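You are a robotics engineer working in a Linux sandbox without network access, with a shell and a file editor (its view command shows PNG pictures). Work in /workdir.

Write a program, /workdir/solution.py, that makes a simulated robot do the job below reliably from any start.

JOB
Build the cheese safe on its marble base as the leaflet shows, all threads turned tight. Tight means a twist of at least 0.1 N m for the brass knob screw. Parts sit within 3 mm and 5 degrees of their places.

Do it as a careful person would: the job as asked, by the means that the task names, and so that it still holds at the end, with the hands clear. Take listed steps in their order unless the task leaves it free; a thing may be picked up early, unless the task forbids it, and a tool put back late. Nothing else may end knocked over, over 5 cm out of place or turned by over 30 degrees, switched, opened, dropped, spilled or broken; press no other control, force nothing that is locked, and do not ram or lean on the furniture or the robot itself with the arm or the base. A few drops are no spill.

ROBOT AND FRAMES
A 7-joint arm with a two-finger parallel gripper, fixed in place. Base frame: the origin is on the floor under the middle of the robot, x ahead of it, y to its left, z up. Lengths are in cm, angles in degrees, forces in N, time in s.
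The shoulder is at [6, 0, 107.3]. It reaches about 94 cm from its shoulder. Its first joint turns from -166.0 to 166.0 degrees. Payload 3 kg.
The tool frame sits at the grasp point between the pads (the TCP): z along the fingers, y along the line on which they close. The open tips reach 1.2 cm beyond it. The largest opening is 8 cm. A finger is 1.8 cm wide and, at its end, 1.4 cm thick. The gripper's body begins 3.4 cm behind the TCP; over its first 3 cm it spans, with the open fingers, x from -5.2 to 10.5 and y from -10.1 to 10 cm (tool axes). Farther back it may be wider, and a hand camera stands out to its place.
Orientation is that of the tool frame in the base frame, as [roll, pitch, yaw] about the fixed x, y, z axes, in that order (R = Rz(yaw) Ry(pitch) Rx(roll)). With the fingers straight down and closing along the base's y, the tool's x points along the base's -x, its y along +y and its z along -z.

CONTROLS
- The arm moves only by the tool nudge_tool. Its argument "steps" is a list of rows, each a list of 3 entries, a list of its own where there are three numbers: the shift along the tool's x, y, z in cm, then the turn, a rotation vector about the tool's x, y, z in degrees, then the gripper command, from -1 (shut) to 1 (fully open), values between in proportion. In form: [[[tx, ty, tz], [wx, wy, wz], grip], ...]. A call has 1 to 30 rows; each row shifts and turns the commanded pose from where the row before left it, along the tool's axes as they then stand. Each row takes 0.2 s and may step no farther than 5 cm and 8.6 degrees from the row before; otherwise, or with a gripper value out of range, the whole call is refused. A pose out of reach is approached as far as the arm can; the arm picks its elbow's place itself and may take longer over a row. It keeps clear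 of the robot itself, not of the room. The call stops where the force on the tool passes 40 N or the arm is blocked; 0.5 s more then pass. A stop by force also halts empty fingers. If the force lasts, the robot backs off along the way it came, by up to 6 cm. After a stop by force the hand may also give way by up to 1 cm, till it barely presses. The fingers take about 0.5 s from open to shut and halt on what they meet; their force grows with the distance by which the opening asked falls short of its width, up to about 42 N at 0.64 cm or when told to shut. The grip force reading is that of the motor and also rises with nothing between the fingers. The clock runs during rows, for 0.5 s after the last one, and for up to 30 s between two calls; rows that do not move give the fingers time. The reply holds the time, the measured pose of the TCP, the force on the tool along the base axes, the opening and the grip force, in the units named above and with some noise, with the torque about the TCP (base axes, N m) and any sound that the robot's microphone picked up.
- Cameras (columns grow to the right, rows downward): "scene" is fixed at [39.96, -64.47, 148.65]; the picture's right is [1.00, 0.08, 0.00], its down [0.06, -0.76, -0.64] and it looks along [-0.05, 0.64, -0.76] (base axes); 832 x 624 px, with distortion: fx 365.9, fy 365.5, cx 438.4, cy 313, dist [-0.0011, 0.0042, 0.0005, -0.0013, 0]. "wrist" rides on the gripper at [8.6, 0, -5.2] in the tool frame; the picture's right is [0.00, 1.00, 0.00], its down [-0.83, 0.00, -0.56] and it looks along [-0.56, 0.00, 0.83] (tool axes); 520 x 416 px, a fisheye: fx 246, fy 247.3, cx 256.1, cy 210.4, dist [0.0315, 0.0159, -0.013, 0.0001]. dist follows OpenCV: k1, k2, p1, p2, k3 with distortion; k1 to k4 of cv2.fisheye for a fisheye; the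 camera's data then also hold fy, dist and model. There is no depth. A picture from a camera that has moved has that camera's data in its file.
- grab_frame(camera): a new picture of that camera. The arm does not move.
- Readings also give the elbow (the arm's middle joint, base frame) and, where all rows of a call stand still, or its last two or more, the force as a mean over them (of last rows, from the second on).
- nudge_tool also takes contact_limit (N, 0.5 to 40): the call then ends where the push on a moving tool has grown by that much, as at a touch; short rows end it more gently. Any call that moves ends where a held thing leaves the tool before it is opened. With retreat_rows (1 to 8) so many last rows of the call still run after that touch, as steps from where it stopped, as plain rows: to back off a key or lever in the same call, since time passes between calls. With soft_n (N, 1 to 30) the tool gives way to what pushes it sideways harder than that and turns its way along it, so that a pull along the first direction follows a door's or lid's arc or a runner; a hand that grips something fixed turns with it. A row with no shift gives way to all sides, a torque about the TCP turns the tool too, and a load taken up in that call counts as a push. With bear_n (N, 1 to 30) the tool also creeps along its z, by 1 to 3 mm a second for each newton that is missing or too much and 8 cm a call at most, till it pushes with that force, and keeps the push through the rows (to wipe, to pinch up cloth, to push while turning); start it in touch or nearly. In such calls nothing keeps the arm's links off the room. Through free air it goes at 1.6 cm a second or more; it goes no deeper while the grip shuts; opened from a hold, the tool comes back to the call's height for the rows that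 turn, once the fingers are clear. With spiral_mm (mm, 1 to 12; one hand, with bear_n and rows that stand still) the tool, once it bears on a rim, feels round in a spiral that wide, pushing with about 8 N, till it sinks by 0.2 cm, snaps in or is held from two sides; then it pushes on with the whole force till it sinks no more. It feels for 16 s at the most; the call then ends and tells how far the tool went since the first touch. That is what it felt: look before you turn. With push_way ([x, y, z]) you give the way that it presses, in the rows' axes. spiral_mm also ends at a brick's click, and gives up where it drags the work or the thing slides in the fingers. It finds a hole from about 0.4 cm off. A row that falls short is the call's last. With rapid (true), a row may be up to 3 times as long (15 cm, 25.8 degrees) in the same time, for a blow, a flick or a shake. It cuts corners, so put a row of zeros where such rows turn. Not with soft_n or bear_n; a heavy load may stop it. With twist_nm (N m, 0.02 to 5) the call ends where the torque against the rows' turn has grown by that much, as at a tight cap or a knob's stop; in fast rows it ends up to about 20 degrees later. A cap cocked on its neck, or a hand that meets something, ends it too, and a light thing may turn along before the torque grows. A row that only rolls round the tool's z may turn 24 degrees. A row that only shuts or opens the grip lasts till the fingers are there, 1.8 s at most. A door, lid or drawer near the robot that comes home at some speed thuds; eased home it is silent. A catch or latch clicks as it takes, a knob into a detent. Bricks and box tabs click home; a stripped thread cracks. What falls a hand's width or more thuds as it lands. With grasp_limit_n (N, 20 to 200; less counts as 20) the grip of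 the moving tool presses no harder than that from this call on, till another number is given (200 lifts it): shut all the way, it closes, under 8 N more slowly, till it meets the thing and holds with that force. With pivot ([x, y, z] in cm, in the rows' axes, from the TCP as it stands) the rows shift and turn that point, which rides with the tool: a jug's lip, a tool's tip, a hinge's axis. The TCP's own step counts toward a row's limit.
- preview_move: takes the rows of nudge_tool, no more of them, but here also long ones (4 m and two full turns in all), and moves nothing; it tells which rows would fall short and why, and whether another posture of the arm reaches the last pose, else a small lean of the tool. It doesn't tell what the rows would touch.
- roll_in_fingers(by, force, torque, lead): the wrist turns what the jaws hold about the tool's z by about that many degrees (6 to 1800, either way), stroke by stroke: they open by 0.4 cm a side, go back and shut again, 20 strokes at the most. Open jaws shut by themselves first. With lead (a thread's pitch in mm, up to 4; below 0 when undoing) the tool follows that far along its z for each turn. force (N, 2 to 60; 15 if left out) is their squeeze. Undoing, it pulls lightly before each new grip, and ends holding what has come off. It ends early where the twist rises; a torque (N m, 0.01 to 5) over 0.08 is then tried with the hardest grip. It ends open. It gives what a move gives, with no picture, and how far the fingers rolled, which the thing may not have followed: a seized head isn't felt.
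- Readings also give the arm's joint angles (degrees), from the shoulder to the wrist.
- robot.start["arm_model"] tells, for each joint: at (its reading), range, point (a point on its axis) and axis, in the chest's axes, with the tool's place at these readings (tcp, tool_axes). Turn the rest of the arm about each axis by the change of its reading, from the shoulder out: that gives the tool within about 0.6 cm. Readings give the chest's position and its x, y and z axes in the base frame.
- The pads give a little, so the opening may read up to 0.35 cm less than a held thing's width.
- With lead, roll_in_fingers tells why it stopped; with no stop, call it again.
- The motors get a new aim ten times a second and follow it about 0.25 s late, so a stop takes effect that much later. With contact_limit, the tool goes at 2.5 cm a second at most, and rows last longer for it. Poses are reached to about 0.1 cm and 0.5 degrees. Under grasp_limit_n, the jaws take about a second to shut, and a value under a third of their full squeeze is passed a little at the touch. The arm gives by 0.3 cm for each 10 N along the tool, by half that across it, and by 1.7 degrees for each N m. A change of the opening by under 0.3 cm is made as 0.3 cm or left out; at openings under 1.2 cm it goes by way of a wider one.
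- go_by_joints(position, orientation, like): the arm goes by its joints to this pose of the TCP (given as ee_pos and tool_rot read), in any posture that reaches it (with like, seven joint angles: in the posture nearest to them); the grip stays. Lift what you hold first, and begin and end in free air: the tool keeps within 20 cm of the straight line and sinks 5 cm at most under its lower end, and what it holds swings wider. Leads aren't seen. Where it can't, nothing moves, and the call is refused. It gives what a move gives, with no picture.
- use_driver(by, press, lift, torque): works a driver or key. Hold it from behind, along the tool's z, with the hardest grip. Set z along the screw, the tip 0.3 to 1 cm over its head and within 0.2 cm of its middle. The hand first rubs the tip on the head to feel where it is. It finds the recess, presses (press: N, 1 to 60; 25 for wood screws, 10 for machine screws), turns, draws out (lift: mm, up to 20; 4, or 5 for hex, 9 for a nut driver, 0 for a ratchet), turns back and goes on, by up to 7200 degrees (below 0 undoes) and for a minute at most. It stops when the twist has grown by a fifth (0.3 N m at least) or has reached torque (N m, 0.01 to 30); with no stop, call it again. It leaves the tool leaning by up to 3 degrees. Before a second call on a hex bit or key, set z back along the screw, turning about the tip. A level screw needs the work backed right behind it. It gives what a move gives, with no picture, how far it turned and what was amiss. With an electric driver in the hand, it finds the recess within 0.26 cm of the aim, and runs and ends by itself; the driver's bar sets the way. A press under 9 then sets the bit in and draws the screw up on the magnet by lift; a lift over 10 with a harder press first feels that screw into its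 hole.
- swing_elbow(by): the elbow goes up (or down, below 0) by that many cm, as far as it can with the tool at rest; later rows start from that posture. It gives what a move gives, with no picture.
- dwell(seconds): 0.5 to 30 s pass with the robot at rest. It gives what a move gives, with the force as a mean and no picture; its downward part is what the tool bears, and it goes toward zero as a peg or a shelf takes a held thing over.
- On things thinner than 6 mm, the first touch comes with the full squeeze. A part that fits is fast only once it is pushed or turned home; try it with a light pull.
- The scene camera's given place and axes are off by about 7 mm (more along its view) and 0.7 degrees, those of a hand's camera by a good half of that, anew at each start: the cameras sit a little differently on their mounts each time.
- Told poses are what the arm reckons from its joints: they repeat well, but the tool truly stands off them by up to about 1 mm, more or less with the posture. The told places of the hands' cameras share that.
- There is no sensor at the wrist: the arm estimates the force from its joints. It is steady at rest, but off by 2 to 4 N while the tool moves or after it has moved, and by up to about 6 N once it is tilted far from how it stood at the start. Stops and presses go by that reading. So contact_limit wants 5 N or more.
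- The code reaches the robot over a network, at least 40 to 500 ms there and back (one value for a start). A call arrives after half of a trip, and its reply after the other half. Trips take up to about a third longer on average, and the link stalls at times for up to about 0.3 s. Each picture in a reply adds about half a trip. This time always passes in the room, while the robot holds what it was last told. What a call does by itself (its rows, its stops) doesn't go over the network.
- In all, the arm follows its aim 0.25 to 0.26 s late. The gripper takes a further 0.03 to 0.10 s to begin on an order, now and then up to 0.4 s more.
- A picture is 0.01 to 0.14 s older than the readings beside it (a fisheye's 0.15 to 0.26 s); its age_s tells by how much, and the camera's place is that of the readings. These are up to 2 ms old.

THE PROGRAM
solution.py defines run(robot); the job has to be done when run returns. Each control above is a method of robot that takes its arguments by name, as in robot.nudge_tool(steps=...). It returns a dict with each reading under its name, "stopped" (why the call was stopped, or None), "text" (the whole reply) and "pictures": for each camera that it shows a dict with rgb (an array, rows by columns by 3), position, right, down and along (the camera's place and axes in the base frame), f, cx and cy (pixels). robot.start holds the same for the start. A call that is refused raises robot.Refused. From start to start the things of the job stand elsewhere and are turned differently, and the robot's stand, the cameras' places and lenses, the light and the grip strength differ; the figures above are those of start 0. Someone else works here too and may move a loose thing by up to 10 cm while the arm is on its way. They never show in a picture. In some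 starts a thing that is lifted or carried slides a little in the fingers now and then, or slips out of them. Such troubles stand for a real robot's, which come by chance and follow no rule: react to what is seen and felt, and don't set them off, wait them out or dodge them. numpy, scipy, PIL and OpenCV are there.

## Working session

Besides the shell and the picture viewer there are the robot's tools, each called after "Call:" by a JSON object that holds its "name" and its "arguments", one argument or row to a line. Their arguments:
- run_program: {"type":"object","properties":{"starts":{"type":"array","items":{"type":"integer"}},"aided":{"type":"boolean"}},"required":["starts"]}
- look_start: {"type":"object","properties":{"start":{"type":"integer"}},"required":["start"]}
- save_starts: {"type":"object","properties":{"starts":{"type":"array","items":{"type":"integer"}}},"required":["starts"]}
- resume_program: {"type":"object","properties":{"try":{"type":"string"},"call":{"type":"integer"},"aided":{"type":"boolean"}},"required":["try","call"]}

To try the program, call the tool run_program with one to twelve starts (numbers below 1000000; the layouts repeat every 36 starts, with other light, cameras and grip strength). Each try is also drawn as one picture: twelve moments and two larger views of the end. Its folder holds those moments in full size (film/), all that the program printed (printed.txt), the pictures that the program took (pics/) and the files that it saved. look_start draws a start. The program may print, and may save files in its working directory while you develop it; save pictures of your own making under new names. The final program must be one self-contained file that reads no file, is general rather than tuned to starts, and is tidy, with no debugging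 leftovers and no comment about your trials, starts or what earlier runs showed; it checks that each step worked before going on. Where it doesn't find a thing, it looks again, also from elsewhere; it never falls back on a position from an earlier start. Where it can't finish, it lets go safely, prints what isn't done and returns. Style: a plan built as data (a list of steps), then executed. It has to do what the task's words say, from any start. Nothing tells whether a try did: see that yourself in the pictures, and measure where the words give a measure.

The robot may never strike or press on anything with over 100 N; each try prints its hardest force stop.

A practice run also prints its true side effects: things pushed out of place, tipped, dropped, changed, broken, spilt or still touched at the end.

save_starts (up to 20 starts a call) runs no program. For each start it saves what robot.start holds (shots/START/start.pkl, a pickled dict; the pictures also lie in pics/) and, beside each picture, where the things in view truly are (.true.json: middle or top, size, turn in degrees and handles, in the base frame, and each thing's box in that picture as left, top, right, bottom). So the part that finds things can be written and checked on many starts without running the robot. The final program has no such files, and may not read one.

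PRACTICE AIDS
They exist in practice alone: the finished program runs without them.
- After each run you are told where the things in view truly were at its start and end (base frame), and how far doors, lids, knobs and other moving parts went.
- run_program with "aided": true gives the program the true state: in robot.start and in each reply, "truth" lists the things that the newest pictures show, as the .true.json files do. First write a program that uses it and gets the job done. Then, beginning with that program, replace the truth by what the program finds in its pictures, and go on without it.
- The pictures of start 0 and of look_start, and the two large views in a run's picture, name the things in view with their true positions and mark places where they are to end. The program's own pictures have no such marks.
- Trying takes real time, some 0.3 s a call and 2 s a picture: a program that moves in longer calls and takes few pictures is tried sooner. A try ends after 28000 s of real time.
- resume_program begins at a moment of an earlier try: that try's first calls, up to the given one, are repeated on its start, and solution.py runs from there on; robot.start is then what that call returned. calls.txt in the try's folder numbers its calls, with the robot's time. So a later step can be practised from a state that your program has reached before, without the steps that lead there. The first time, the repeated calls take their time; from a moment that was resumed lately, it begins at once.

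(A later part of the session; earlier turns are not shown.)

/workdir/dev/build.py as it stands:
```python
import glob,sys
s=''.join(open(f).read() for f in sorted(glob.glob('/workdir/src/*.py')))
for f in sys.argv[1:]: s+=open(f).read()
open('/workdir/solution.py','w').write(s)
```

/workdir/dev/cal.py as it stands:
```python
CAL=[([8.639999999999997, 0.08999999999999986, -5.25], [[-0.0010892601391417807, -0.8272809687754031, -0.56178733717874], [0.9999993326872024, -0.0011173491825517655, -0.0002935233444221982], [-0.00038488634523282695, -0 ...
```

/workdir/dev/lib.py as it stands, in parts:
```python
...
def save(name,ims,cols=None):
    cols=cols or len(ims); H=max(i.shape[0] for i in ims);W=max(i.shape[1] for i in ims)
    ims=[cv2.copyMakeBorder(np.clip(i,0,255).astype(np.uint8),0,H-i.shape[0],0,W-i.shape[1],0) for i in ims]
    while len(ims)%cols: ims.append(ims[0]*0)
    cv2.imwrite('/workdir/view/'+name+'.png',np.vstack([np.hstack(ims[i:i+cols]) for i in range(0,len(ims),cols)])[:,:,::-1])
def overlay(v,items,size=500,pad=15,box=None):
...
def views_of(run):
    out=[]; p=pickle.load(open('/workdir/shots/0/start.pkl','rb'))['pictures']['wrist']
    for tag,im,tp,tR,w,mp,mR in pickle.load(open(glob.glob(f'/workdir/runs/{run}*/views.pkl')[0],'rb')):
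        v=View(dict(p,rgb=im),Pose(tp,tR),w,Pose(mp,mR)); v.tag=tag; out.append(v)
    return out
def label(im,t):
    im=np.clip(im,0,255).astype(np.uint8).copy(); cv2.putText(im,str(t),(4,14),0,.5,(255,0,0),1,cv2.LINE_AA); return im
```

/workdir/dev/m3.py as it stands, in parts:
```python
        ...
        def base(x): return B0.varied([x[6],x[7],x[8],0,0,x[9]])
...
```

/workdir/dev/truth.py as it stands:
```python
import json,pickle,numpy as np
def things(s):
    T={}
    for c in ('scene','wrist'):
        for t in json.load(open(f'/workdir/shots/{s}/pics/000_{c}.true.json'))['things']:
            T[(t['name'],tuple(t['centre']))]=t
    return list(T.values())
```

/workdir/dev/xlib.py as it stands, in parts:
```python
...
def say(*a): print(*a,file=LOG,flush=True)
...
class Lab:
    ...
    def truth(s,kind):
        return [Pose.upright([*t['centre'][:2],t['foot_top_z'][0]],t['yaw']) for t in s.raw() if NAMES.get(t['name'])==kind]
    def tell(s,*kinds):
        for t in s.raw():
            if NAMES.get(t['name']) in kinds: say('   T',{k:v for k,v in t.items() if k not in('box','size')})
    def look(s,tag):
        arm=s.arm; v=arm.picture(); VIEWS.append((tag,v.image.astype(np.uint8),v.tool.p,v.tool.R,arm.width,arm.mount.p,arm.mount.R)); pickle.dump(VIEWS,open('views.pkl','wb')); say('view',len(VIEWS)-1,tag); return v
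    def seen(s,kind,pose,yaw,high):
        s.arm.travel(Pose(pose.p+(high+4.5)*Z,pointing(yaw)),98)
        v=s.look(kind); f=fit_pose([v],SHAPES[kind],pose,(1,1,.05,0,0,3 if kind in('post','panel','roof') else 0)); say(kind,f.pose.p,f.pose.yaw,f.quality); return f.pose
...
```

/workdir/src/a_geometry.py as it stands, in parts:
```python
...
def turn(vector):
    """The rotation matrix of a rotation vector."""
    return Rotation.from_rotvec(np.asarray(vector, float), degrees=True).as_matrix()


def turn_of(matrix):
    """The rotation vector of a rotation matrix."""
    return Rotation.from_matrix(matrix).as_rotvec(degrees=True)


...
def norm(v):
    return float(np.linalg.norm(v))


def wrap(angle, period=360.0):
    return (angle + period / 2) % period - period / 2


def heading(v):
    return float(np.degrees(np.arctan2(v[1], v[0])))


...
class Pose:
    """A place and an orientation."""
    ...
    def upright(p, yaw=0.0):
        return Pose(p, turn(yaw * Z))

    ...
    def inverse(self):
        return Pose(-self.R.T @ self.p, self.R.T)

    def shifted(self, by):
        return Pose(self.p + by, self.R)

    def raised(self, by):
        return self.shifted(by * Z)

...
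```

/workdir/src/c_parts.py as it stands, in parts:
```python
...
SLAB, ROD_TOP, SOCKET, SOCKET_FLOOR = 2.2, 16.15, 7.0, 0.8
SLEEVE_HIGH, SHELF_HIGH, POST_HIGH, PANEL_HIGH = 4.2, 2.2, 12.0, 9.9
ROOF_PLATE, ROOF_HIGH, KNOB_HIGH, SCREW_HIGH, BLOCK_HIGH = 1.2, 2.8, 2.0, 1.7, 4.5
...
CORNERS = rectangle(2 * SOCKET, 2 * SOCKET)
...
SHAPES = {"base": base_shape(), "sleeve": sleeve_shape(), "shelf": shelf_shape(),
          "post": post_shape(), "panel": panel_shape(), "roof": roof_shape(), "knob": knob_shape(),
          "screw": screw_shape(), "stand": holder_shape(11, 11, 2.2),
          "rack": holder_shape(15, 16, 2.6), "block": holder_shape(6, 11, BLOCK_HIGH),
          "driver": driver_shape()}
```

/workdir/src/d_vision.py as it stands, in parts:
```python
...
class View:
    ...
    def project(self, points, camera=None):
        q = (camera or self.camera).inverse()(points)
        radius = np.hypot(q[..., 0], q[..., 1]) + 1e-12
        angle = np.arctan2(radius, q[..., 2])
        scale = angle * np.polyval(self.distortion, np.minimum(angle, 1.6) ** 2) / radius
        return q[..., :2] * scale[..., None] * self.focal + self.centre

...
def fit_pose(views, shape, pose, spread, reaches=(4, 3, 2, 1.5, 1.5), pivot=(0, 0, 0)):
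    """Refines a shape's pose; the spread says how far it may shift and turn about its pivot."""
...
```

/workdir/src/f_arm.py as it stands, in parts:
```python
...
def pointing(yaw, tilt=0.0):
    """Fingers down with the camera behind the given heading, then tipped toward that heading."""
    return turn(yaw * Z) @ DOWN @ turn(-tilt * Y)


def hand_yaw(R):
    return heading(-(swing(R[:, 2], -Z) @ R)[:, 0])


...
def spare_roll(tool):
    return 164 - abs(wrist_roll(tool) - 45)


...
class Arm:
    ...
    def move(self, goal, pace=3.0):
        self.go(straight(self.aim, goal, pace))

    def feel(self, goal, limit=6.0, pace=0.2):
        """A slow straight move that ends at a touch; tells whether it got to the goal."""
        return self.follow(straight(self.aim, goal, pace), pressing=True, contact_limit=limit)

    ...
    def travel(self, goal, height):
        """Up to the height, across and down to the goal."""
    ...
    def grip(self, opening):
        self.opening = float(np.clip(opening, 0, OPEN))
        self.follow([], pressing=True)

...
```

```bash
cd /workdir && grep -n "miss\|^at\|after\|hold\|^cal\|^post\|^base\|  T \|^view" runs/011_start0/trace.txt | cut -c1-200; tail -3 runs/011_start0/calls.txt
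cat > /tmp/v.py <<'EOF'
exec(open('/workdir/dev/lib.py').read())
V=views_of('011')
save('a',[label(v.image,v.tag) for v in V[-6:]],3)
EOF
python3 /tmp/v.py
```

```text
2:view 0 post over
3:post [-0.02 -0.07 -0.01  0.16 -0.42 -0.14] 0.849624060150376
4:base [-0.02 -0.01 -0.02  0.    0.    0.04] 0.5797101449275363
6:miss [-0.04  0.04  0.27]
8:at [ 0.03 -0.   -1.42]
11:view 1 post done
14:view 2 post
15:post [57.47 25.03 74.78] -84.33151071556613 0.7676056338028169
22:view 3 post over
23:post [ 0.    0.09 -0.02 -0.28 -0.11  0.18] 0.8936170212765957
24:base [ 0.02 -0.02 -0.01  0.    0.    0.02] 0.6014492753623188
26:miss [0.03 0.08 0.29]
28:at [ 0.04  0.05 -1.37]
31:view 4 post done
34:view 5 post
35:post [56.83 30.99 74.78] -83.820366546852 0.7019230769230769
42:view 6 post over
43:post [-0.    0.04 -0.01 -0.2  -0.25  0.07] 0.9052631578947369
44:base [ 0.04 -0.01 -0.02  0.    0.    0.02] 0.4819277108433735
46:miss [ 0.03 -0.06  0.26]
48:at [ 0.03 -0.02 -1.39]
51:view 7 post done
52:   T {'name': 'grooved post', 'centre': [68.4, -13.1, 80.8], 'yaw': 85.0, 'tilt': 0, 'foot_top_z': [74.8, 86.8]}
53:   T {'name': 'grooved post', 'centre': [69.6, 0.9, 80.8], 'yaw': 175.0, 'tilt': 0, 'foot_top_z': [74.8, 86.8]}
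54:   T {'name': 'grooved post', 'centre': [55.7, 2.1, 80.8], 'yaw': -95.0, 'tilt': 0, 'foot_top_z': [74.8, 86.8]}
55:   T {'name': 'grooved post', 'centre': [54.4, -11.9, 80.8], 'yaw': -5.0, 'tilt': 0, 'foot_top_z': [74.8, 86.8]}
59:view 8 posts
62:view 9 posts
64:view 10 posts
67:view 11 panel
70:view 12 panel
73:view 13 panel
132 314.3 s nudge_tool
133 314.4 s grab_frame
134 315.9 s nudge_tool
```

View /workdir/view/a.png

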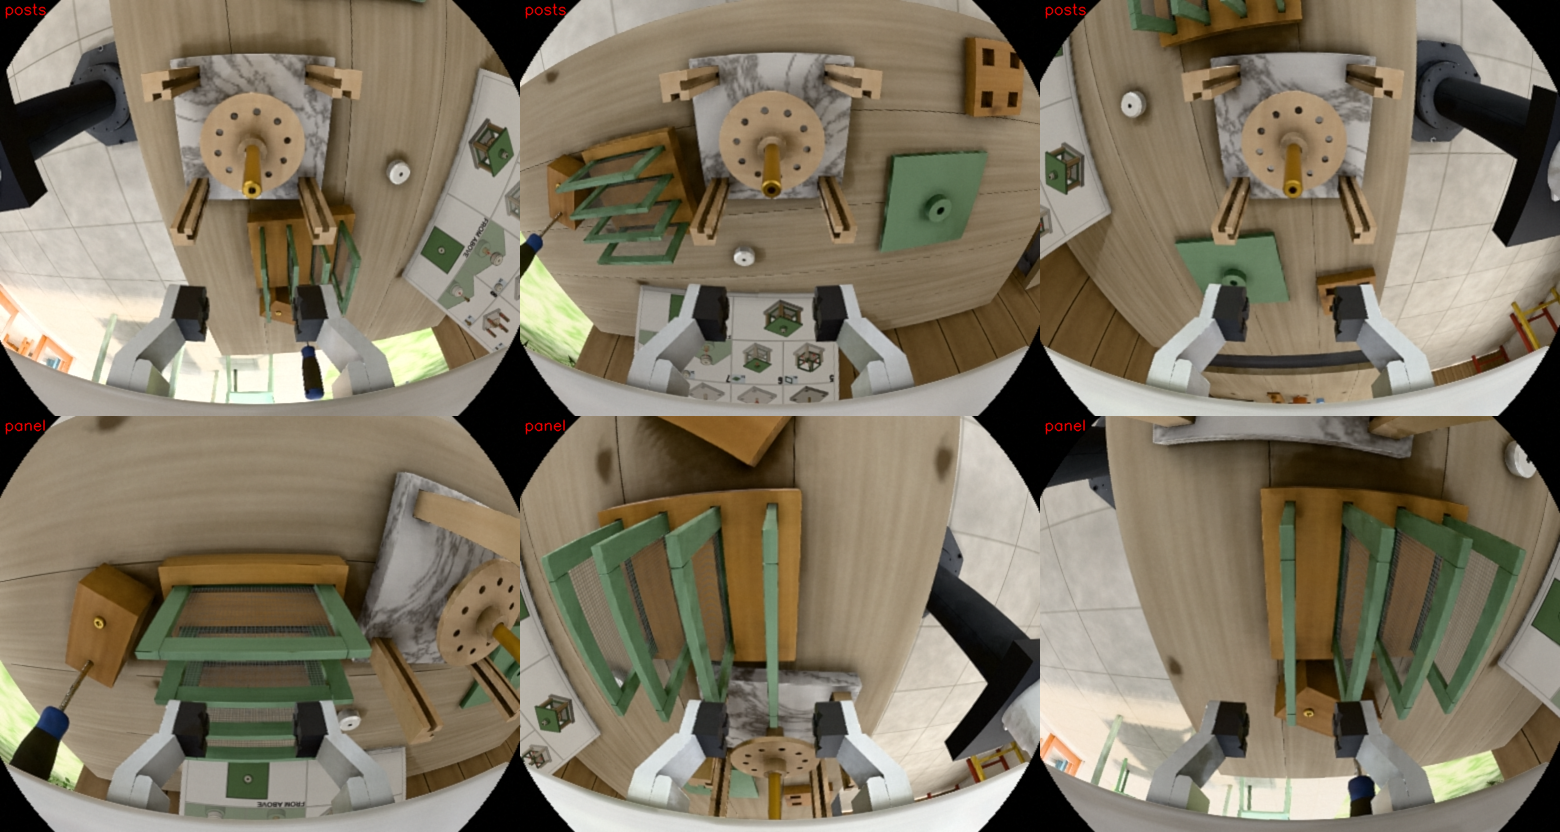

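```bash
cd /workdir && cat > dev/x5.py <<'EOF'
PATTERN=[(0,0),(0,0),(0,.1),(0,-.1),(.1,0),(-.1,0),(.1,.1),(-.1,-.1),(.1,-.1),(-.1,.1)]
def run(robot):
    L=Lab(robot,CAL); arm=L.arm; base=L.base; dz=base.p[2]-74
    posts=[base@Pose.upright([cx,cy,SOCKET_FLOOR],heading([-cx,-cy])-45) for cx,cy in CORNERS]
    for k in range(4):
        arm.travel(Pose([60,-20,104],pointing(0)),104)
        panel=[p.raised(dz) for p in L.truth('panel') if p.p[1]<-20][0]
        arm.travel(Pose(panel.p+16*Z,pointing(0)),98); v0=L.look('panel side')
        place=base@Pose.upright(turn(90*k*Z)@[0,7,SLAB],90*k)
        best=None
        for j in range(2):
          for m in range(2):
            hold=Pose([0,0,PANEL_HIGH-.1],pointing(180*j)).inverse(); pl=place@Pose.upright([0,0,0],180*m)
            c=min(spare_roll(panel@hold.inverse()),spare_roll(pl@hold.inverse()))
            if best is None or c>best[0]: best=(c,hold,pl)
        c,hold,place=best
        arm.travel((panel@hold.inverse()).raised(3),98); v1=L.look('panel edge')
        f=fit_pose([v0,v1],SHAPES['panel'],panel,(.5,.5,.05,1,.2,1)); say('panel',f.x,f.quality); panel=f.pose
        arm.grip(2.2); g=Pose((panel@hold.inverse()).p,pointing(hand_yaw((panel@hold.inverse()).R))); arm.move(g); arm.grip(0); hold=arm.tool.inverse()@panel
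        hold=Pose(hold.p*(1,0,1),turn(Y*turn_of(hold.R@g.R)[1]*0)@np.round(hold.R))
        arm.move(arm.aim.raised(3),1.0)
        mouth=place.raised(POST_HIGH+SOCKET_FLOOR-SLAB)
        arm.travel((mouth@hold.inverse()).raised(.5),104)
        for off in PATTERN:
            v=L.look('panel over')
            f=fit_pose([v],SHAPES['panel'],v.tool@hold,(.1,.05,.03,.5,.3,.5),pivot=(0,0,9.8)); say('panel',f.x,f.quality)
            hold=v.tool.inverse()@f.pose; v.blockers=[(SHAPES['panel'],f.pose)]; ends=[]
            for p in (posts[k],posts[(k+1)%4]):
                b=fit_pose([v],SHAPES['post'],p,(.1,.1,.02,.3,.3,1),pivot=(0,0,12)); say('post',b.x,b.quality); ends.append(b.pose((0,0,12)))
            mid=(ends[0]+ends[1])/2; dyaw=wrap(heading(ends[1]-ends[0])-f.pose.yaw,180); say('span',norm(ends[1]-ends[0]),'dyaw',dyaw)
            goal=Pose(mid+.3*Z+f.pose.R@(*off,0),turn(dyaw*Z)@f.pose.R)@hold.inverse(); arm.move(goal)
            now=arm.tool@hold; say('miss',now.R.T@(now.p-mid),wrap(heading(ends[1]-ends[0])-now.yaw,180))
            arm.feel(goal.raised(-1.5),6); now=arm.tool@hold; say('at',now.R.T@(now.p-mid))
            if now.p[2]-mid[2]<-.7: break
            L.look('stuck'); arm.move(arm.aim.raised(.4))
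        else: return
        arm.feel(arm.aim.raised(base.p[2]+13.1-arm.aim.p[2]),10,.5); L.look('down')
        arm.grip(2.2); arm.move(arm.aim.raised(6)); L.look('done'); L.tell('panel')
    arm.travel(Pose(base.p+26*Z,pointing(-5)),99); L.look('panels'); L.tell('post','panel'); arm.grip(8)
EOF
python3 dev/build.py dev/xlib.py dev/cal.py dev/x5.py
```

```text
(no output)
```

Call:
{"name": "resume_program", "arguments": {
  "try": "runs/011_start0",
  "call": 134,
  "aided": true
}}

```text
start 0: the program ran to its end; ended at 528 s after 107 calls; force stops 0; side effects: none; picture: runs/012_start0/film.png
truly, at the start (base frame, cm): marble base middle [62.0, -5.5, 82.1], turned -95.0 degrees; beech spacer sleeve middle [49.3, -22.2, 76.1], turned 12.0 degrees; round cheese shelf middle [57.6, 13.0, 75.1], turned -101.0 degrees; grooved post middle [50.9, 30.3, 80.8], turned -84.0 degrees; grooved post middle [51.6, 24.3, 80.8], turned -84.0 degrees; grooved post middle [57.5, 25.0, 80.8], turned -84.0 degrees; grooved post middle [56.8, 30.9, 80.8], turned -84.0 degrees; gauze panel middle [62.0, -25.8, 79.7], turned -90.0 degrees; gauze panel middle [66.0, -25.7, 79.7], turned -90.0 degrees; gauze panel middle [70.0, -25.7, 79.7], turned -90.0 degrees; gauze panel middle [74.0, -25.7, 79.7], turned -90.0 degrees; green safe roof middle [75.4, 20.2, 75.4], turned 2.0 degrees; white china knob middle [82.7, -12.4, 75.0], turned 5.0 degrees; brass knob screw middle [63.7, -38.8, 78.0], turned -125.0 degrees; post holder middle [54.2, 27.6, 75.1], turned -84.0 degrees
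truly, at the end (base frame, cm): marble base middle [62.0, -5.5, 82.1], turned -95.0 degrees; round cheese shelf middle [62.0, -5.5, 81.5], turned -102.0 degrees; grooved post middle [68.4, -13.1, 80.8], turned 85.0 degrees; grooved post middle [69.6, 0.9, 80.8], turned 176.0 degrees; grooved post middle [55.7, 2.1, 80.8], turned -95.0 degrees; grooved post middle [54.4, -11.9, 80.8], turned -5.0 degrees; gauze panel middle [69.0, -6.1, 81.1], turned -95.0 degrees; gauze panel middle [62.7, 1.5, 81.1], turned 175.0 degrees; gauze panel middle [55.0, -4.9, 81.1], turned -95.0 degrees; gauze panel middle [61.4, -12.4, 81.1], turned 175.0 degrees; green safe roof middle [75.4, 20.2, 75.4], turned 2.0 degrees; white china knob middle [82.7, -12.4, 75.0], turned 5.0 degrees; brass knob screw middle [63.7, -38.8, 78.0], turned -125.0 degrees; panel holder middle [68.0, -25.7, 75.3], turned -90.0 degrees; cross screwdriver middle [68.5, -42.1, 84.8], turned 141.0 degrees; post holder middle [54.2, 27.6, 75.1], turned -84.0 degrees
```

```bash
cd /workdir && grep -v "^  \." runs/012_start0/trace.txt | cut -c1-160 | head -120; tail -3 runs/012_start0/calls.txt
```

```text
view 0 panel side
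view 1 panel edge
panel [-0.09 -0.06 -0.01 -0.26 -0.01  0.04] 0.7131474103585658
view 2 panel over
panel [ 0.1  -0.06 -0.   -0.4  -0.11  0.36] 0.6607142857142857
post [-0.02 -0.02  0.   -0.07 -0.08 -0.4 ] 0.8425925925925926
post [-0.01 -0.05  0.    0.    0.02 -0.08] 1.0
span 14.063403091540662 dyaw -0.26984500808788425
miss [-0.02  0.03  0.34] 0.33466677397245803
at [-0.04  0.09  0.  ]
view 3 stuck
view 4 panel over
panel [ 0.08  0.    0.   -0.22 -0.09 -0.23] 0.6153846153846154
post [ 0.    0.02 -0.   -0.05 -0.11  0.11] 0.9351851851851852
post [ 0.02 -0.02  0.   -0.01  0.   -0.03] 0.9487179487179487
span 14.016157777444041 dyaw 0.4214685027348537
miss [-0.02 -0.11  0.25] 0.004315948192243013
at [-0.05 -0.06 -0.22]
view 5 stuck
view 6 panel over
panel [ 0.02  0.   -0.    0.06 -0.    0.07] 0.6153846153846154
post [ 0.01  0.01 -0.   -0.07 -0.1  -0.24] 0.9074074074074074
post [-0.    0.01 -0.   -0.    0.01  0.11] 1.0
span 13.977571254140683 dyaw -0.17915239502650593
miss [0.04 0.09 0.29] -0.1157593743910752
at [ 0.07  0.15 -0.  ]
view 7 stuck
view 8 panel over
panel [ 0.03  0.02 -0.   -0.41 -0.05 -0.39] 0.6337209302325582
post [-0.04  0.01 -0.   -0.02 -0.04 -0.48] 0.9174311926605505
post [ 0.02 -0.01  0.    0.   -0.01  0.05] 0.95
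span 14.043981101948933 dyaw 0.26517381079997904
miss [ 0.01 -0.17  0.3 ] -0.04263560451909143
at [-0.03 -0.13 -1.25]
view 9 down
view 10 done
   T {'name': 'gauze panel', 'centre': [69.1, -6.0, 81.1], 'yaw': -95.0, 'tilt': 0, 'foot_top_z': [76.2, 86.1]}
   T {'name': 'gauze panel', 'centre': [66.0, -25.7, 79.7], 'yaw': -90.0, 'tilt': 0, 'foot_top_z': [74.8, 84.7]}
   T {'name': 'gauze panel', 'centre': [70.0, -25.7, 79.7], 'yaw': -90.0, 'tilt': 0, 'foot_top_z': [74.8, 84.7]}
   T {'name': 'gauze panel', 'centre': [74.0, -25.7, 79.7], 'yaw': -90.0, 'tilt': 0, 'foot_top_z': [74.8, 84.7]}
view 11 panel side
view 12 panel edge
panel [ 0.01 -0.05  0.   -0.08  0.02  0.07] 0.703187250996016
view 13 panel over
panel [ 0.04 -0.05 -0.   -0.54  0.    0.19] 0.6407185628742516
post [ 0.    0.01 -0.   -0.01 -0.    0.08] 1.0
post [-0.05  0.08 -0.    0.04  0.03  0.11] 0.8773584905660378
span 13.913151909827578 dyaw -0.3316126354172866
miss [ 0.03 -0.08  0.33] -0.29633167703599383
at [ 0.03 -0.07 -1.16]
view 14 down
view 15 done
   T {'name': 'gauze panel', 'centre': [69.0, -6.1, 81.1], 'yaw': -95.0, 'tilt': 0, 'foot_top_z': [76.2, 86.1]}
   T {'name': 'gauze panel', 'centre': [62.6, 1.5, 81.1], 'yaw': 175.0, 'tilt': 0, 'foot_top_z': [76.2, 86.1]}
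   T {'name': 'gauze panel', 'centre': [70.0, -25.7, 79.7], 'yaw': -90.0, 'tilt': 0, 'foot_top_z': [74.8, 84.7]}
   T {'name': 'gauze panel', 'centre': [74.0, -25.7, 79.7], 'yaw': -90.0, 'tilt': 0, 'foot_top_z': [74.8, 84.7]}
view 16 panel side
view 17 panel edge
panel [ 0.04  0.03 -0.    0.26 -0.09  0.07] 0.6972111553784861
view 18 panel over
panel [-0.06 -0.04 -0.   -0.59  0.01  0.14] 0.8070175438596491
post [ 0.01  0.04 -0.    0.   -0.    0.11] 0.9130434782608695
post [ 0.   -0.09  0.    0.03  0.03  0.09] 0.9411764705882353
span 14.078122048066326 dyaw -0.6508537435705506
miss [-0.07 -0.08  0.37] -0.1358086020266569
at [-0.05 -0.03 -1.14]
view 19 down
view 20 done
   T {'name': 'gauze panel', 'centre': [69.0, -6.1, 81.1], 'yaw': -95.0, 'tilt': 0, 'foot_top_z': [76.2, 86.1]}
   T {'name': 'gauze panel', 'centre': [62.7, 1.5, 81.1], 'yaw': 175.0, 'tilt': 0, 'foot_top_z': [76.2, 86.1]}
   T {'name': 'gauze panel', 'centre': [55.0, -4.9, 81.1], 'yaw': -95.0, 'tilt': 0, 'foot_top_z': [76.2, 86.1]}
   T {'name': 'gauze panel', 'centre': [74.0, -25.7, 79.7], 'yaw': -90.0, 'tilt': 0, 'foot_top_z': [74.8, 84.7]}
view 21 panel side
view 22 panel edge
panel [-0.03 -0.05 -0.01 -0.09  0.03  0.14] 0.6752988047808764
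view 23 panel over
panel [ 0.03 -0.05 -0.   -0.53 -0.04  0.18] 0.6976744186046512
post [ 0.05 -0.04 -0.   -0.09 -0.12 -0.43] 0.7358490566037735
post [ 0.02 -0.02  0.    0.   -0.01 -0.1 ] 0.88
span 13.968317436704105 dyaw -0.30974022696898373
miss [ 0.04 -0.04  0.3 ] -0.3012925467271259
at [ 0.07 -0.02 -1.24]
view 24 down
view 25 done
   T {'name': 'gauze panel', 'centre': [69.0, -6.1, 81.1], 'yaw': -95.0, 'tilt': 0, 'foot_top_z': [76.2, 86.1]}
   T {'name': 'gauze panel', 'centre': [62.7, 1.5, 81.1], 'yaw': 175.0, 'tilt': 0, 'foot_top_z': [76.2, 86.1]}
   T {'name': 'gauze panel', 'centre': [55.0, -4.9, 81.1], 'yaw': -95.0, 'tilt': 0, 'foot_top_z': [76.2, 86.1]}
   T {'name': 'gauze panel', 'centre': [61.4, -12.4, 81.1], 'yaw': 175.0, 'tilt': 0, 'foot_top_z': [76.2, 86.1]}
view 26 panels
   T {'name': 'grooved post', 'centre': [68.4, -13.1, 80.8], 'yaw': 85.0, 'tilt': 0, 'foot_top_z': [74.8, 86.8]}
   T {'name': 'grooved post', 'centre': [69.6, 0.9, 80.8], 'yaw': 176.0, 'tilt': 0, 'foot_top_z': [74.8, 86.8]}
   T {'name': 'grooved post', 'centre': [55.7, 2.1, 80.8], 'yaw': -95.0, 'tilt': 0, 'foot_top_z': [74.8, 86.8]}
   T {'name': 'grooved post', 'centre': [54.4, -11.9, 80.8], 'yaw': -5.0, 'tilt': 0, 'foot_top_z': [74.8, 86.8]}
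   T {'name': 'gauze panel', 'centre': [69.0, -6.1, 81.1], 'yaw': -95.0, 'tilt': 0, 'foot_top_z': [76.2, 86.1]}
   T {'name': 'gauze panel', 'centre': [62.7, 1.5, 81.1], 'yaw': 175.0, 'tilt': 0, 'foot_top_z': [76.2, 86.1]}
   T {'name': 'gauze panel', 'centre': [55.0, -4.9, 81.1], 'yaw': -95.0, 'tilt': 0, 'foot_top_z': [76.2, 86.1]}
   T {'name': 'gauze panel', 'centre': [61.4, -12.4, 81.1], 'yaw': 175.0, 'tilt': 0, 'foot_top_z': [76.2, 86.1]}
239 526.1 s grab_frame
240 526.4 s grab_frame
241 527.9 s nudge_tool
```

```bash
cd /workdir && cat > /tmp/v.py <<'EOF'
exec(open('/workdir/dev/lib.py').read())
V=views_of('012')
ims=[]
for i in (2,13,18):
    v=V[i]; hold=Pose([0,0,9.8],pointing(0)).inverse()
    ims.append(overlay(v,[(SHAPES['panel'],v.tool@hold)],520,box=(130,40,260)))
for i in (2,13,18):
    ims.append(cv2.resize(V[i].image[40:300,130:390],(520,520),interpolation=cv2.INTER_CUBIC))
save('a',ims,3)
EOF
python3 /tmp/v.py
```

```text
(no output)
```

View /workdir/view/a.png

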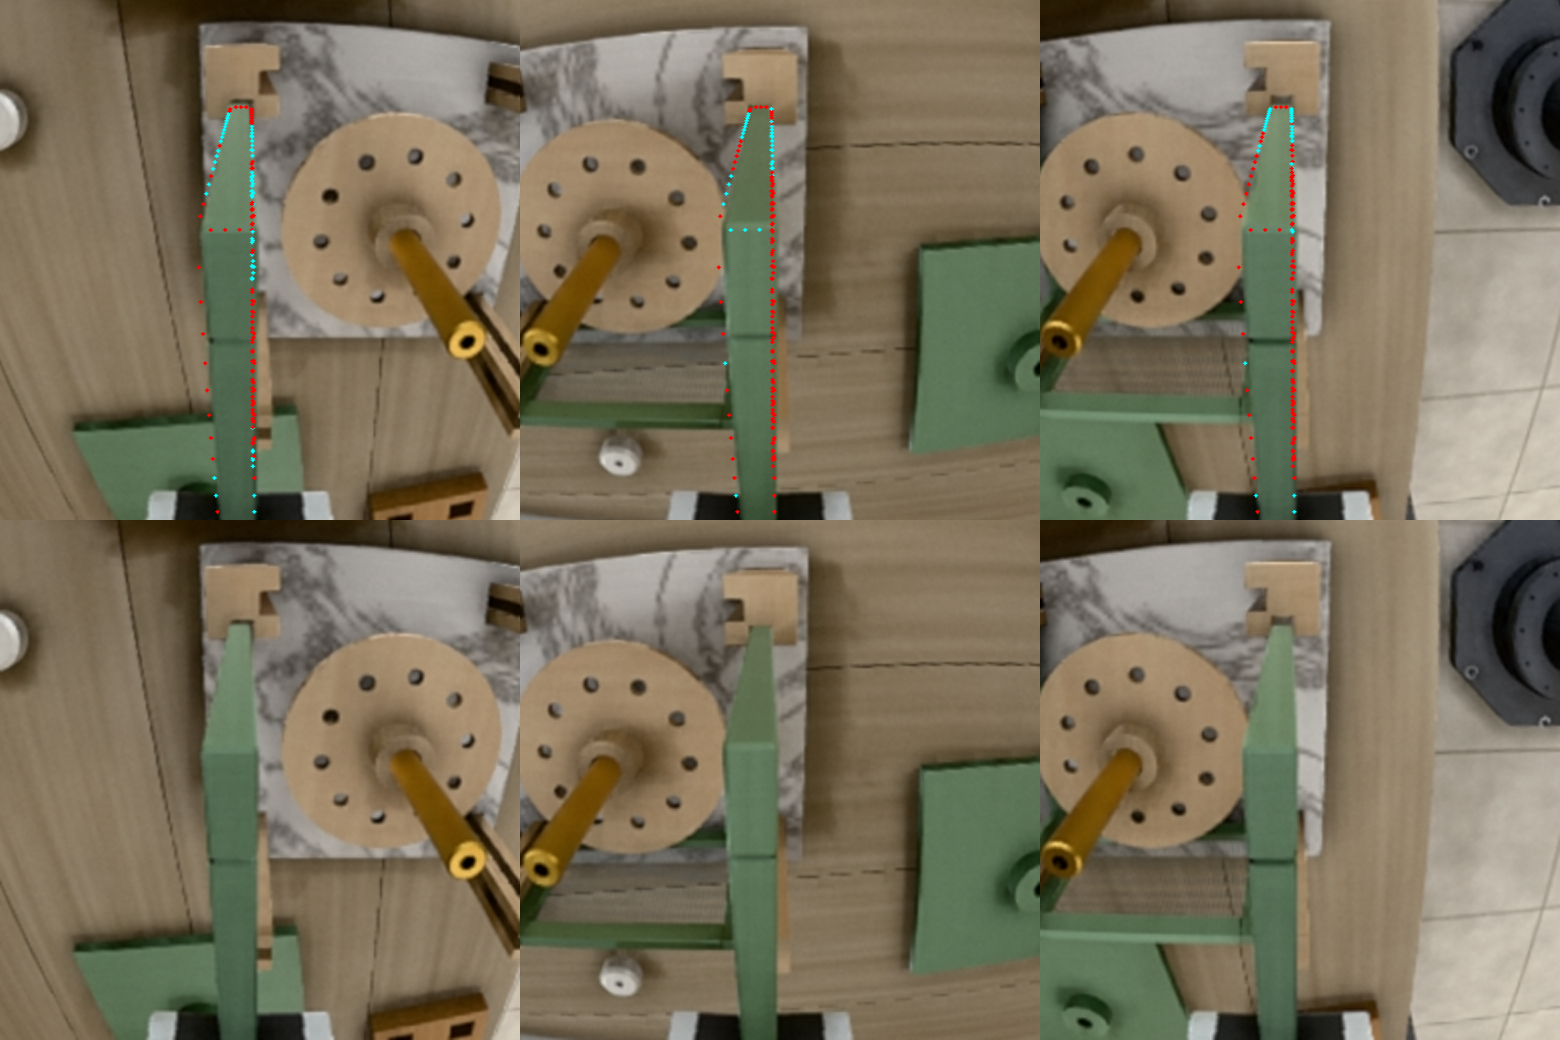

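```bash
cd /workdir && cat > dev/x6.py <<'EOF'
PATTERN=[(0,0),(0,0),(0,.1),(0,-.1),(.1,0),(-.1,0),(.1,.1),(-.1,-.1),(.1,-.1),(-.1,.1)]
def peck(arm,goal,depth,sunk,limit=6):
    for off in PATTERN:
        g=goal.shifted((*off,0)); arm.move(g.raised(.3)); arm.feel(g.raised(-depth),limit); say('at',arm.tool.p-goal.p)
        if arm.tool.p[2]<goal.p[2]-sunk: return
        arm.move(arm.aim.raised(.4))
    raise SystemExit
def run(robot):
    L=Lab(robot,CAL); arm=L.arm; base=L.base; dz=base.p[2]-74
    arm.travel(Pose([66,10,102],pointing(0)),102)
    roof=L.truth('roof')[0].raised(dz)
    yaw=roof.yaw+90
    roof=L.seen('roof',roof,yaw,5)
    arm.grip(6.4); g=Pose(roof.p+(ROOF_HIGH-.25)*Z,pointing(roof.yaw+90)); arm.move(g); arm.grip(0); hold=arm.tool.inverse()@roof
    arm.move(g.raised(3),1); L.look('roof held')
    goal=Pose.upright(base.p+ROD_TOP*Z,base.yaw+90)@hold.inverse()
    arm.travel(goal.raised(2).shifted(-4*goal.R[:,0]),101); L.look('roof aside')
    arm.travel(goal.raised(1),96); L.look('roof over')
    peck(arm,goal,5,1,8); L.look('roof on'); L.tell('roof')
    arm.grip(6); arm.move(arm.aim.raised(5)); L.look('roof done'); L.tell('roof','base'); arm.grip(8)
    arm.travel(Pose(base.p+(0,0,19),pointing(0)),93); L.look('rod tip')
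    arm.travel(Pose([70,-10,102],pointing(0)),102)
    knob=L.seen('knob',L.truth('knob')[0].raised(dz),0,2)
    arm.grip(5); g=Pose(knob.p+1.6*Z,pointing(0)); arm.move(g); arm.grip(0); hold=arm.tool.inverse()@knob
    arm.move(g.raised(3)); v=L.look('knob held')
    f=fit_pose([v],SHAPES['knob'],v.tool@hold,(.3,.3,.05,.5,.5,0)); say('hold',hold.p,(v.tool.inverse()@f.pose).p,f.quality)
    hold=v.tool.inverse()@f.pose
    goal=Pose.upright(base.p+ROD_TOP*Z,knob.yaw)@hold.inverse()
    arm.travel(goal.raised(1),101); L.look('knob over')
    peck(arm,goal,2,.3); L.look('knob on'); arm.grip(5); arm.move(arm.aim.raised(3)); L.look('knob done'); L.tell('knob','roof')
    arm.travel(Pose([60,-35,104],pointing(0)),104)
    screw=L.truth('screw')[0].raised(dz); L.tell('screw','driver','block')
    for yaw in (-35,55,145):
        if spare_roll(Pose(screw.p,pointing(yaw)))>0: arm.travel(Pose(screw.p+(20)*Z,pointing(yaw)),100); L.look('screw')
    arm.grip(3)
EOF
python3 dev/build.py dev/xlib.py dev/cal.py dev/x6.py
```

```text
(no output)
```

Call:
{"name": "resume_program", "arguments": {
  "try": "runs/012_start0",
  "call": 241,
  "aided": true
}}

```text
start 0: the program ran to its end; ended at 634 s after 54 calls; force stops 0; side effects: none; picture: runs/013_start0/film.png
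truly, at the start (base frame, cm): marble base middle [62.0, -5.5, 82.1], turned -95.0 degrees; beech spacer sleeve middle [49.3, -22.2, 76.1], turned 12.0 degrees; round cheese shelf middle [57.6, 13.0, 75.1], turned -101.0 degrees; grooved post middle [50.9, 30.3, 80.8], turned -84.0 degrees; grooved post middle [51.6, 24.3, 80.8], turned -84.0 degrees; grooved post middle [57.5, 25.0, 80.8], turned -84.0 degrees; grooved post middle [56.8, 30.9, 80.8], turned -84.0 degrees; gauze panel middle [62.0, -25.8, 79.7], turned -90.0 degrees; gauze panel middle [66.0, -25.7, 79.7], turned -90.0 degrees; gauze panel middle [70.0, -25.7, 79.7], turned -90.0 degrees; gauze panel middle [74.0, -25.7, 79.7], turned -90.0 degrees; green safe roof middle [75.4, 20.2, 75.4], turned 2.0 degrees; white china knob middle [82.7, -12.4, 75.0], turned 5.0 degrees; brass knob screw middle [63.7, -38.8, 78.0], turned -125.0 degrees; post holder middle [54.2, 27.6, 75.1], turned -84.0 degrees
truly, at the end (base frame, cm): marble base middle [62.0, -5.5, 82.1], turned -95.0 degrees; beech spacer sleeve middle [62.0, -5.4, 78.3], turned 13.0 degrees; round cheese shelf middle [62.0, -5.5, 81.5], turned -102.0 degrees; grooved post middle [68.4, -13.1, 80.8], turned 85.0 degrees; grooved post middle [69.6, 0.9, 80.8], turned 176.0 degrees; grooved post middle [54.5, -11.9, 80.8], turned -5.0 degrees; gauze panel middle [69.0, -6.1, 81.1], turned -95.0 degrees; gauze panel middle [55.0, -4.9, 81.1], turned -95.0 degrees; gauze panel middle [61.4, -12.4, 81.1], turned 175.0 degrees; green safe roof middle [62.1, -5.5, 87.6], turned -5.0 degrees; white china knob middle [62.0, -5.5, 90.0], turned 5.0 degrees; brass knob screw middle [63.7, -38.8, 78.0], turned -125.0 degrees; cross screwdriver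 middle [68.5, -42.1, 84.8], turned 141.0 degrees; screwdriver holder middle [66.2, -40.6, 76.2], turned -125.0 degrees; panel holder middle [68.0, -25.7, 75.3], turned -90.0 degrees
```

```bash
cd /workdir && grep -v "^  \." runs/013_start0/trace.txt | cut -c1-200 | head -120; tail -3 runs/013_start0/calls.txt; cat > /tmp/v.py <<'EOF'
exec(open('/workdir/dev/lib.py').read())
V=views_of('013')
save('a',[label(v.image,v.tag) for v in V[1:13]],4)
EOF
python3 /tmp/v.py
```

```text
view 0 roof
roof [75.41 20.2  73.96] 1.8631485002363188 1.0
view 1 roof held
view 2 roof aside
view 3 roof over
at [ 0.08  0.01 -3.97]
view 4 roof on
   T {'name': 'green safe roof', 'centre': [62.1, -5.5, 87.6], 'yaw': -5.0, 'tilt': 0, 'foot_top_z': [86.2, 89.0]}
view 5 roof done
   T {'name': 'marble base', 'centre': [62.0, -5.5, 82.1], 'yaw': -95.0, 'tilt': 0, 'foot_top_z': [74.0, 90.1]}
   T {'name': 'green safe roof', 'centre': [62.1, -5.5, 87.6], 'yaw': -5.0, 'tilt': 0, 'foot_top_z': [86.2, 89.0]}
view 6 rod tip
view 7 knob
knob [ 82.72 -12.36  74.01] 5.0 0.90625
view 8 knob held
hold [-0.04  0.09  1.61] [-0.03  0.03  1.6 ] 0.90625
view 9 knob over
at [ 0.03 -0.01 -1.12]
view 10 knob on
view 11 knob done
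   T {'name': 'green safe roof', 'centre': [62.1, -5.5, 87.6], 'yaw': -5.0, 'tilt': 0, 'foot_top_z': [86.2, 89.0]}
   T {'name': 'white china knob', 'centre': [62.0, -5.5, 90.0], 'yaw': 5.0, 'tilt': 0, 'foot_top_z': [89.0, 91.0]}
   T {'name': 'brass knob screw', 'centre': [63.7, -38.8, 78.0], 'yaw': -125.0, 'tilt': 0, 'foot_top_z': [77.2, 78.9]}
   T {'name': 'cross screwdriver', 'centre': [68.5, -42.1, 84.8], 'yaw': 141.0, 'tilt': 86, 'foot_top_z': [74.5, 95.1], 'handles': [[68.8, -42.4, 90.5]]}
   T {'name': 'screwdriver holder', 'centre': [66.2, -40.6, 76.2], 'yaw': -125.0, 'tilt': 0, 'foot_top_z': [74.0, 78.5]}
view 12 screw
view 13 screw
view 14 screw
293 632.3 s nudge_tool
294 632.4 s grab_frame
295 634.0 s nudge_tool
```

View /workdir/view/a.png

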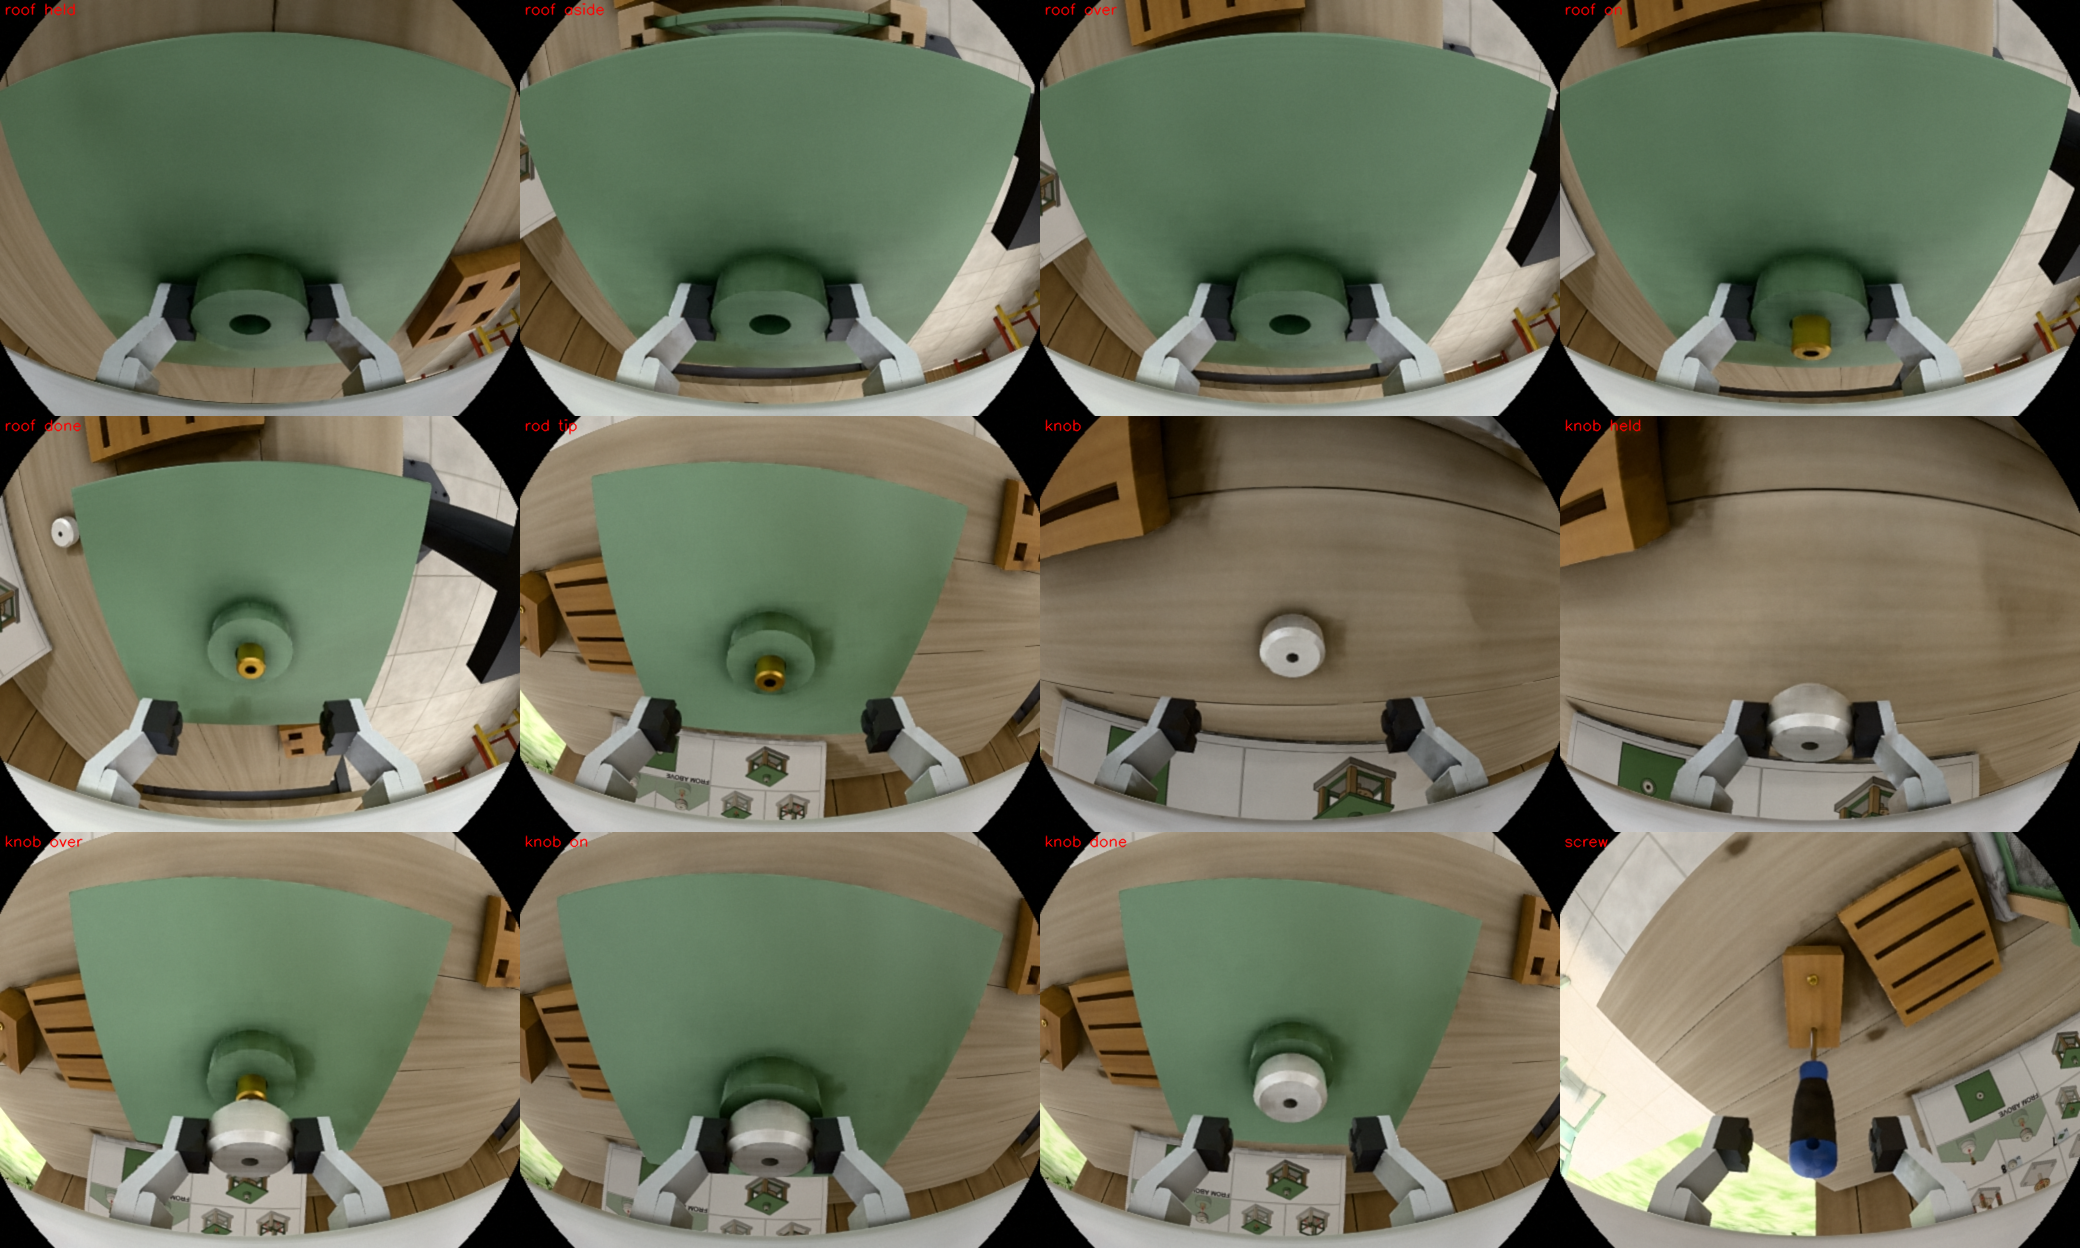

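```bash
cd /workdir && cat > /tmp/v.py <<'EOF'
exec(open('/workdir/dev/lib.py').read())
V=views_of('013')[12:]+views_of('011')[11:12]
ims=[]
for v in V:
    c=v.project(np.array([63.7,-38.8,78.7])).astype(int)
    ims.append(cv2.resize(v.image[c[1]-20:c[1]+20,c[0]-20:c[0]+20],(400,400),interpolation=cv2.INTER_CUBIC))
import glob
for f in sorted(glob.glob('/workdir/runs/013_start0/film/*'))[-4:]:
    im=cv2.imread(f)[:,:,::-1]; print(f,im.shape); ims.append(cv2.resize(im,(400,300),interpolation=cv2.INTER_AREA))
save('a',ims,4)
EOF
python3 /tmp/v.py; ls runs/013_start0/film; python3 - <<'EOF'
import sys; sys.path.insert(0,'/workdir/dev')
from truth import *
for s in range(36):
    T={t['name']:t for t in things(s)}
    d=T.get('cross screwdriver'); b=T.get('screwdriver holder'); c=T.get('brass knob screw')
    if d and b:
        a=np.radians(b['yaw']); R=np.array([[np.cos(a),np.sin(a)],[-np.sin(a),np.cos(a)]])
        f=lambda p: (R@(np.array(p[:2])-b['centre'][:2])).round(1)
        print(s,'drv',f(d['centre']),f(d['handles'][0]),d['tilt'],'screw',f(c['centre']) if c else None, 'rel az',round((b['yaw']+90-np.degrees(np.arctan2(b['centre'][1],b['centre'][0]-6))+180)%360-180))
EOF
```

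```text
/workdir/runs/013_start0/film/08_522s.png (400, 640, 3)
/workdir/runs/013_start0/film/09_585s.png (400, 640, 3)
/workdir/runs/013_start0/film/10_618s.png (400, 640, 3)
/workdir/runs/013_start0/film/11_634s.png (400, 640, 3)
00_314s.png
01_333s.png
02_352s.png
03_397s.png
04_419s.png
05_444s.png
06_469s.png
07_494s.png
08_522s.png
09_585s.png
10_618s.png
11_634s.png
1 drv [-0.1  2.7] [-0.   3.3] 86 screw None rel az 59
2 drv [-0.1  2.7] [-0.   3.3] 86 screw None rel az 11
3 drv [-0.1  2.7] [-0.1  3.3] 86 screw None rel az 27
5 drv [-0.1  2.8] [-0.   3.3] 86 screw None rel az 56
7 drv [-0.   2.8] [-0.   3.3] 86 screw [-0. -3.] rel az 13
18 drv [-0.   2.8] [0.1 3.3] 86 screw None rel az 39
19 drv [-0.1  2.8] [-0.   3.2] 86 screw None rel az 34
24 drv [-0.   2.7] [0.  3.3] 86 screw None rel az 16
```

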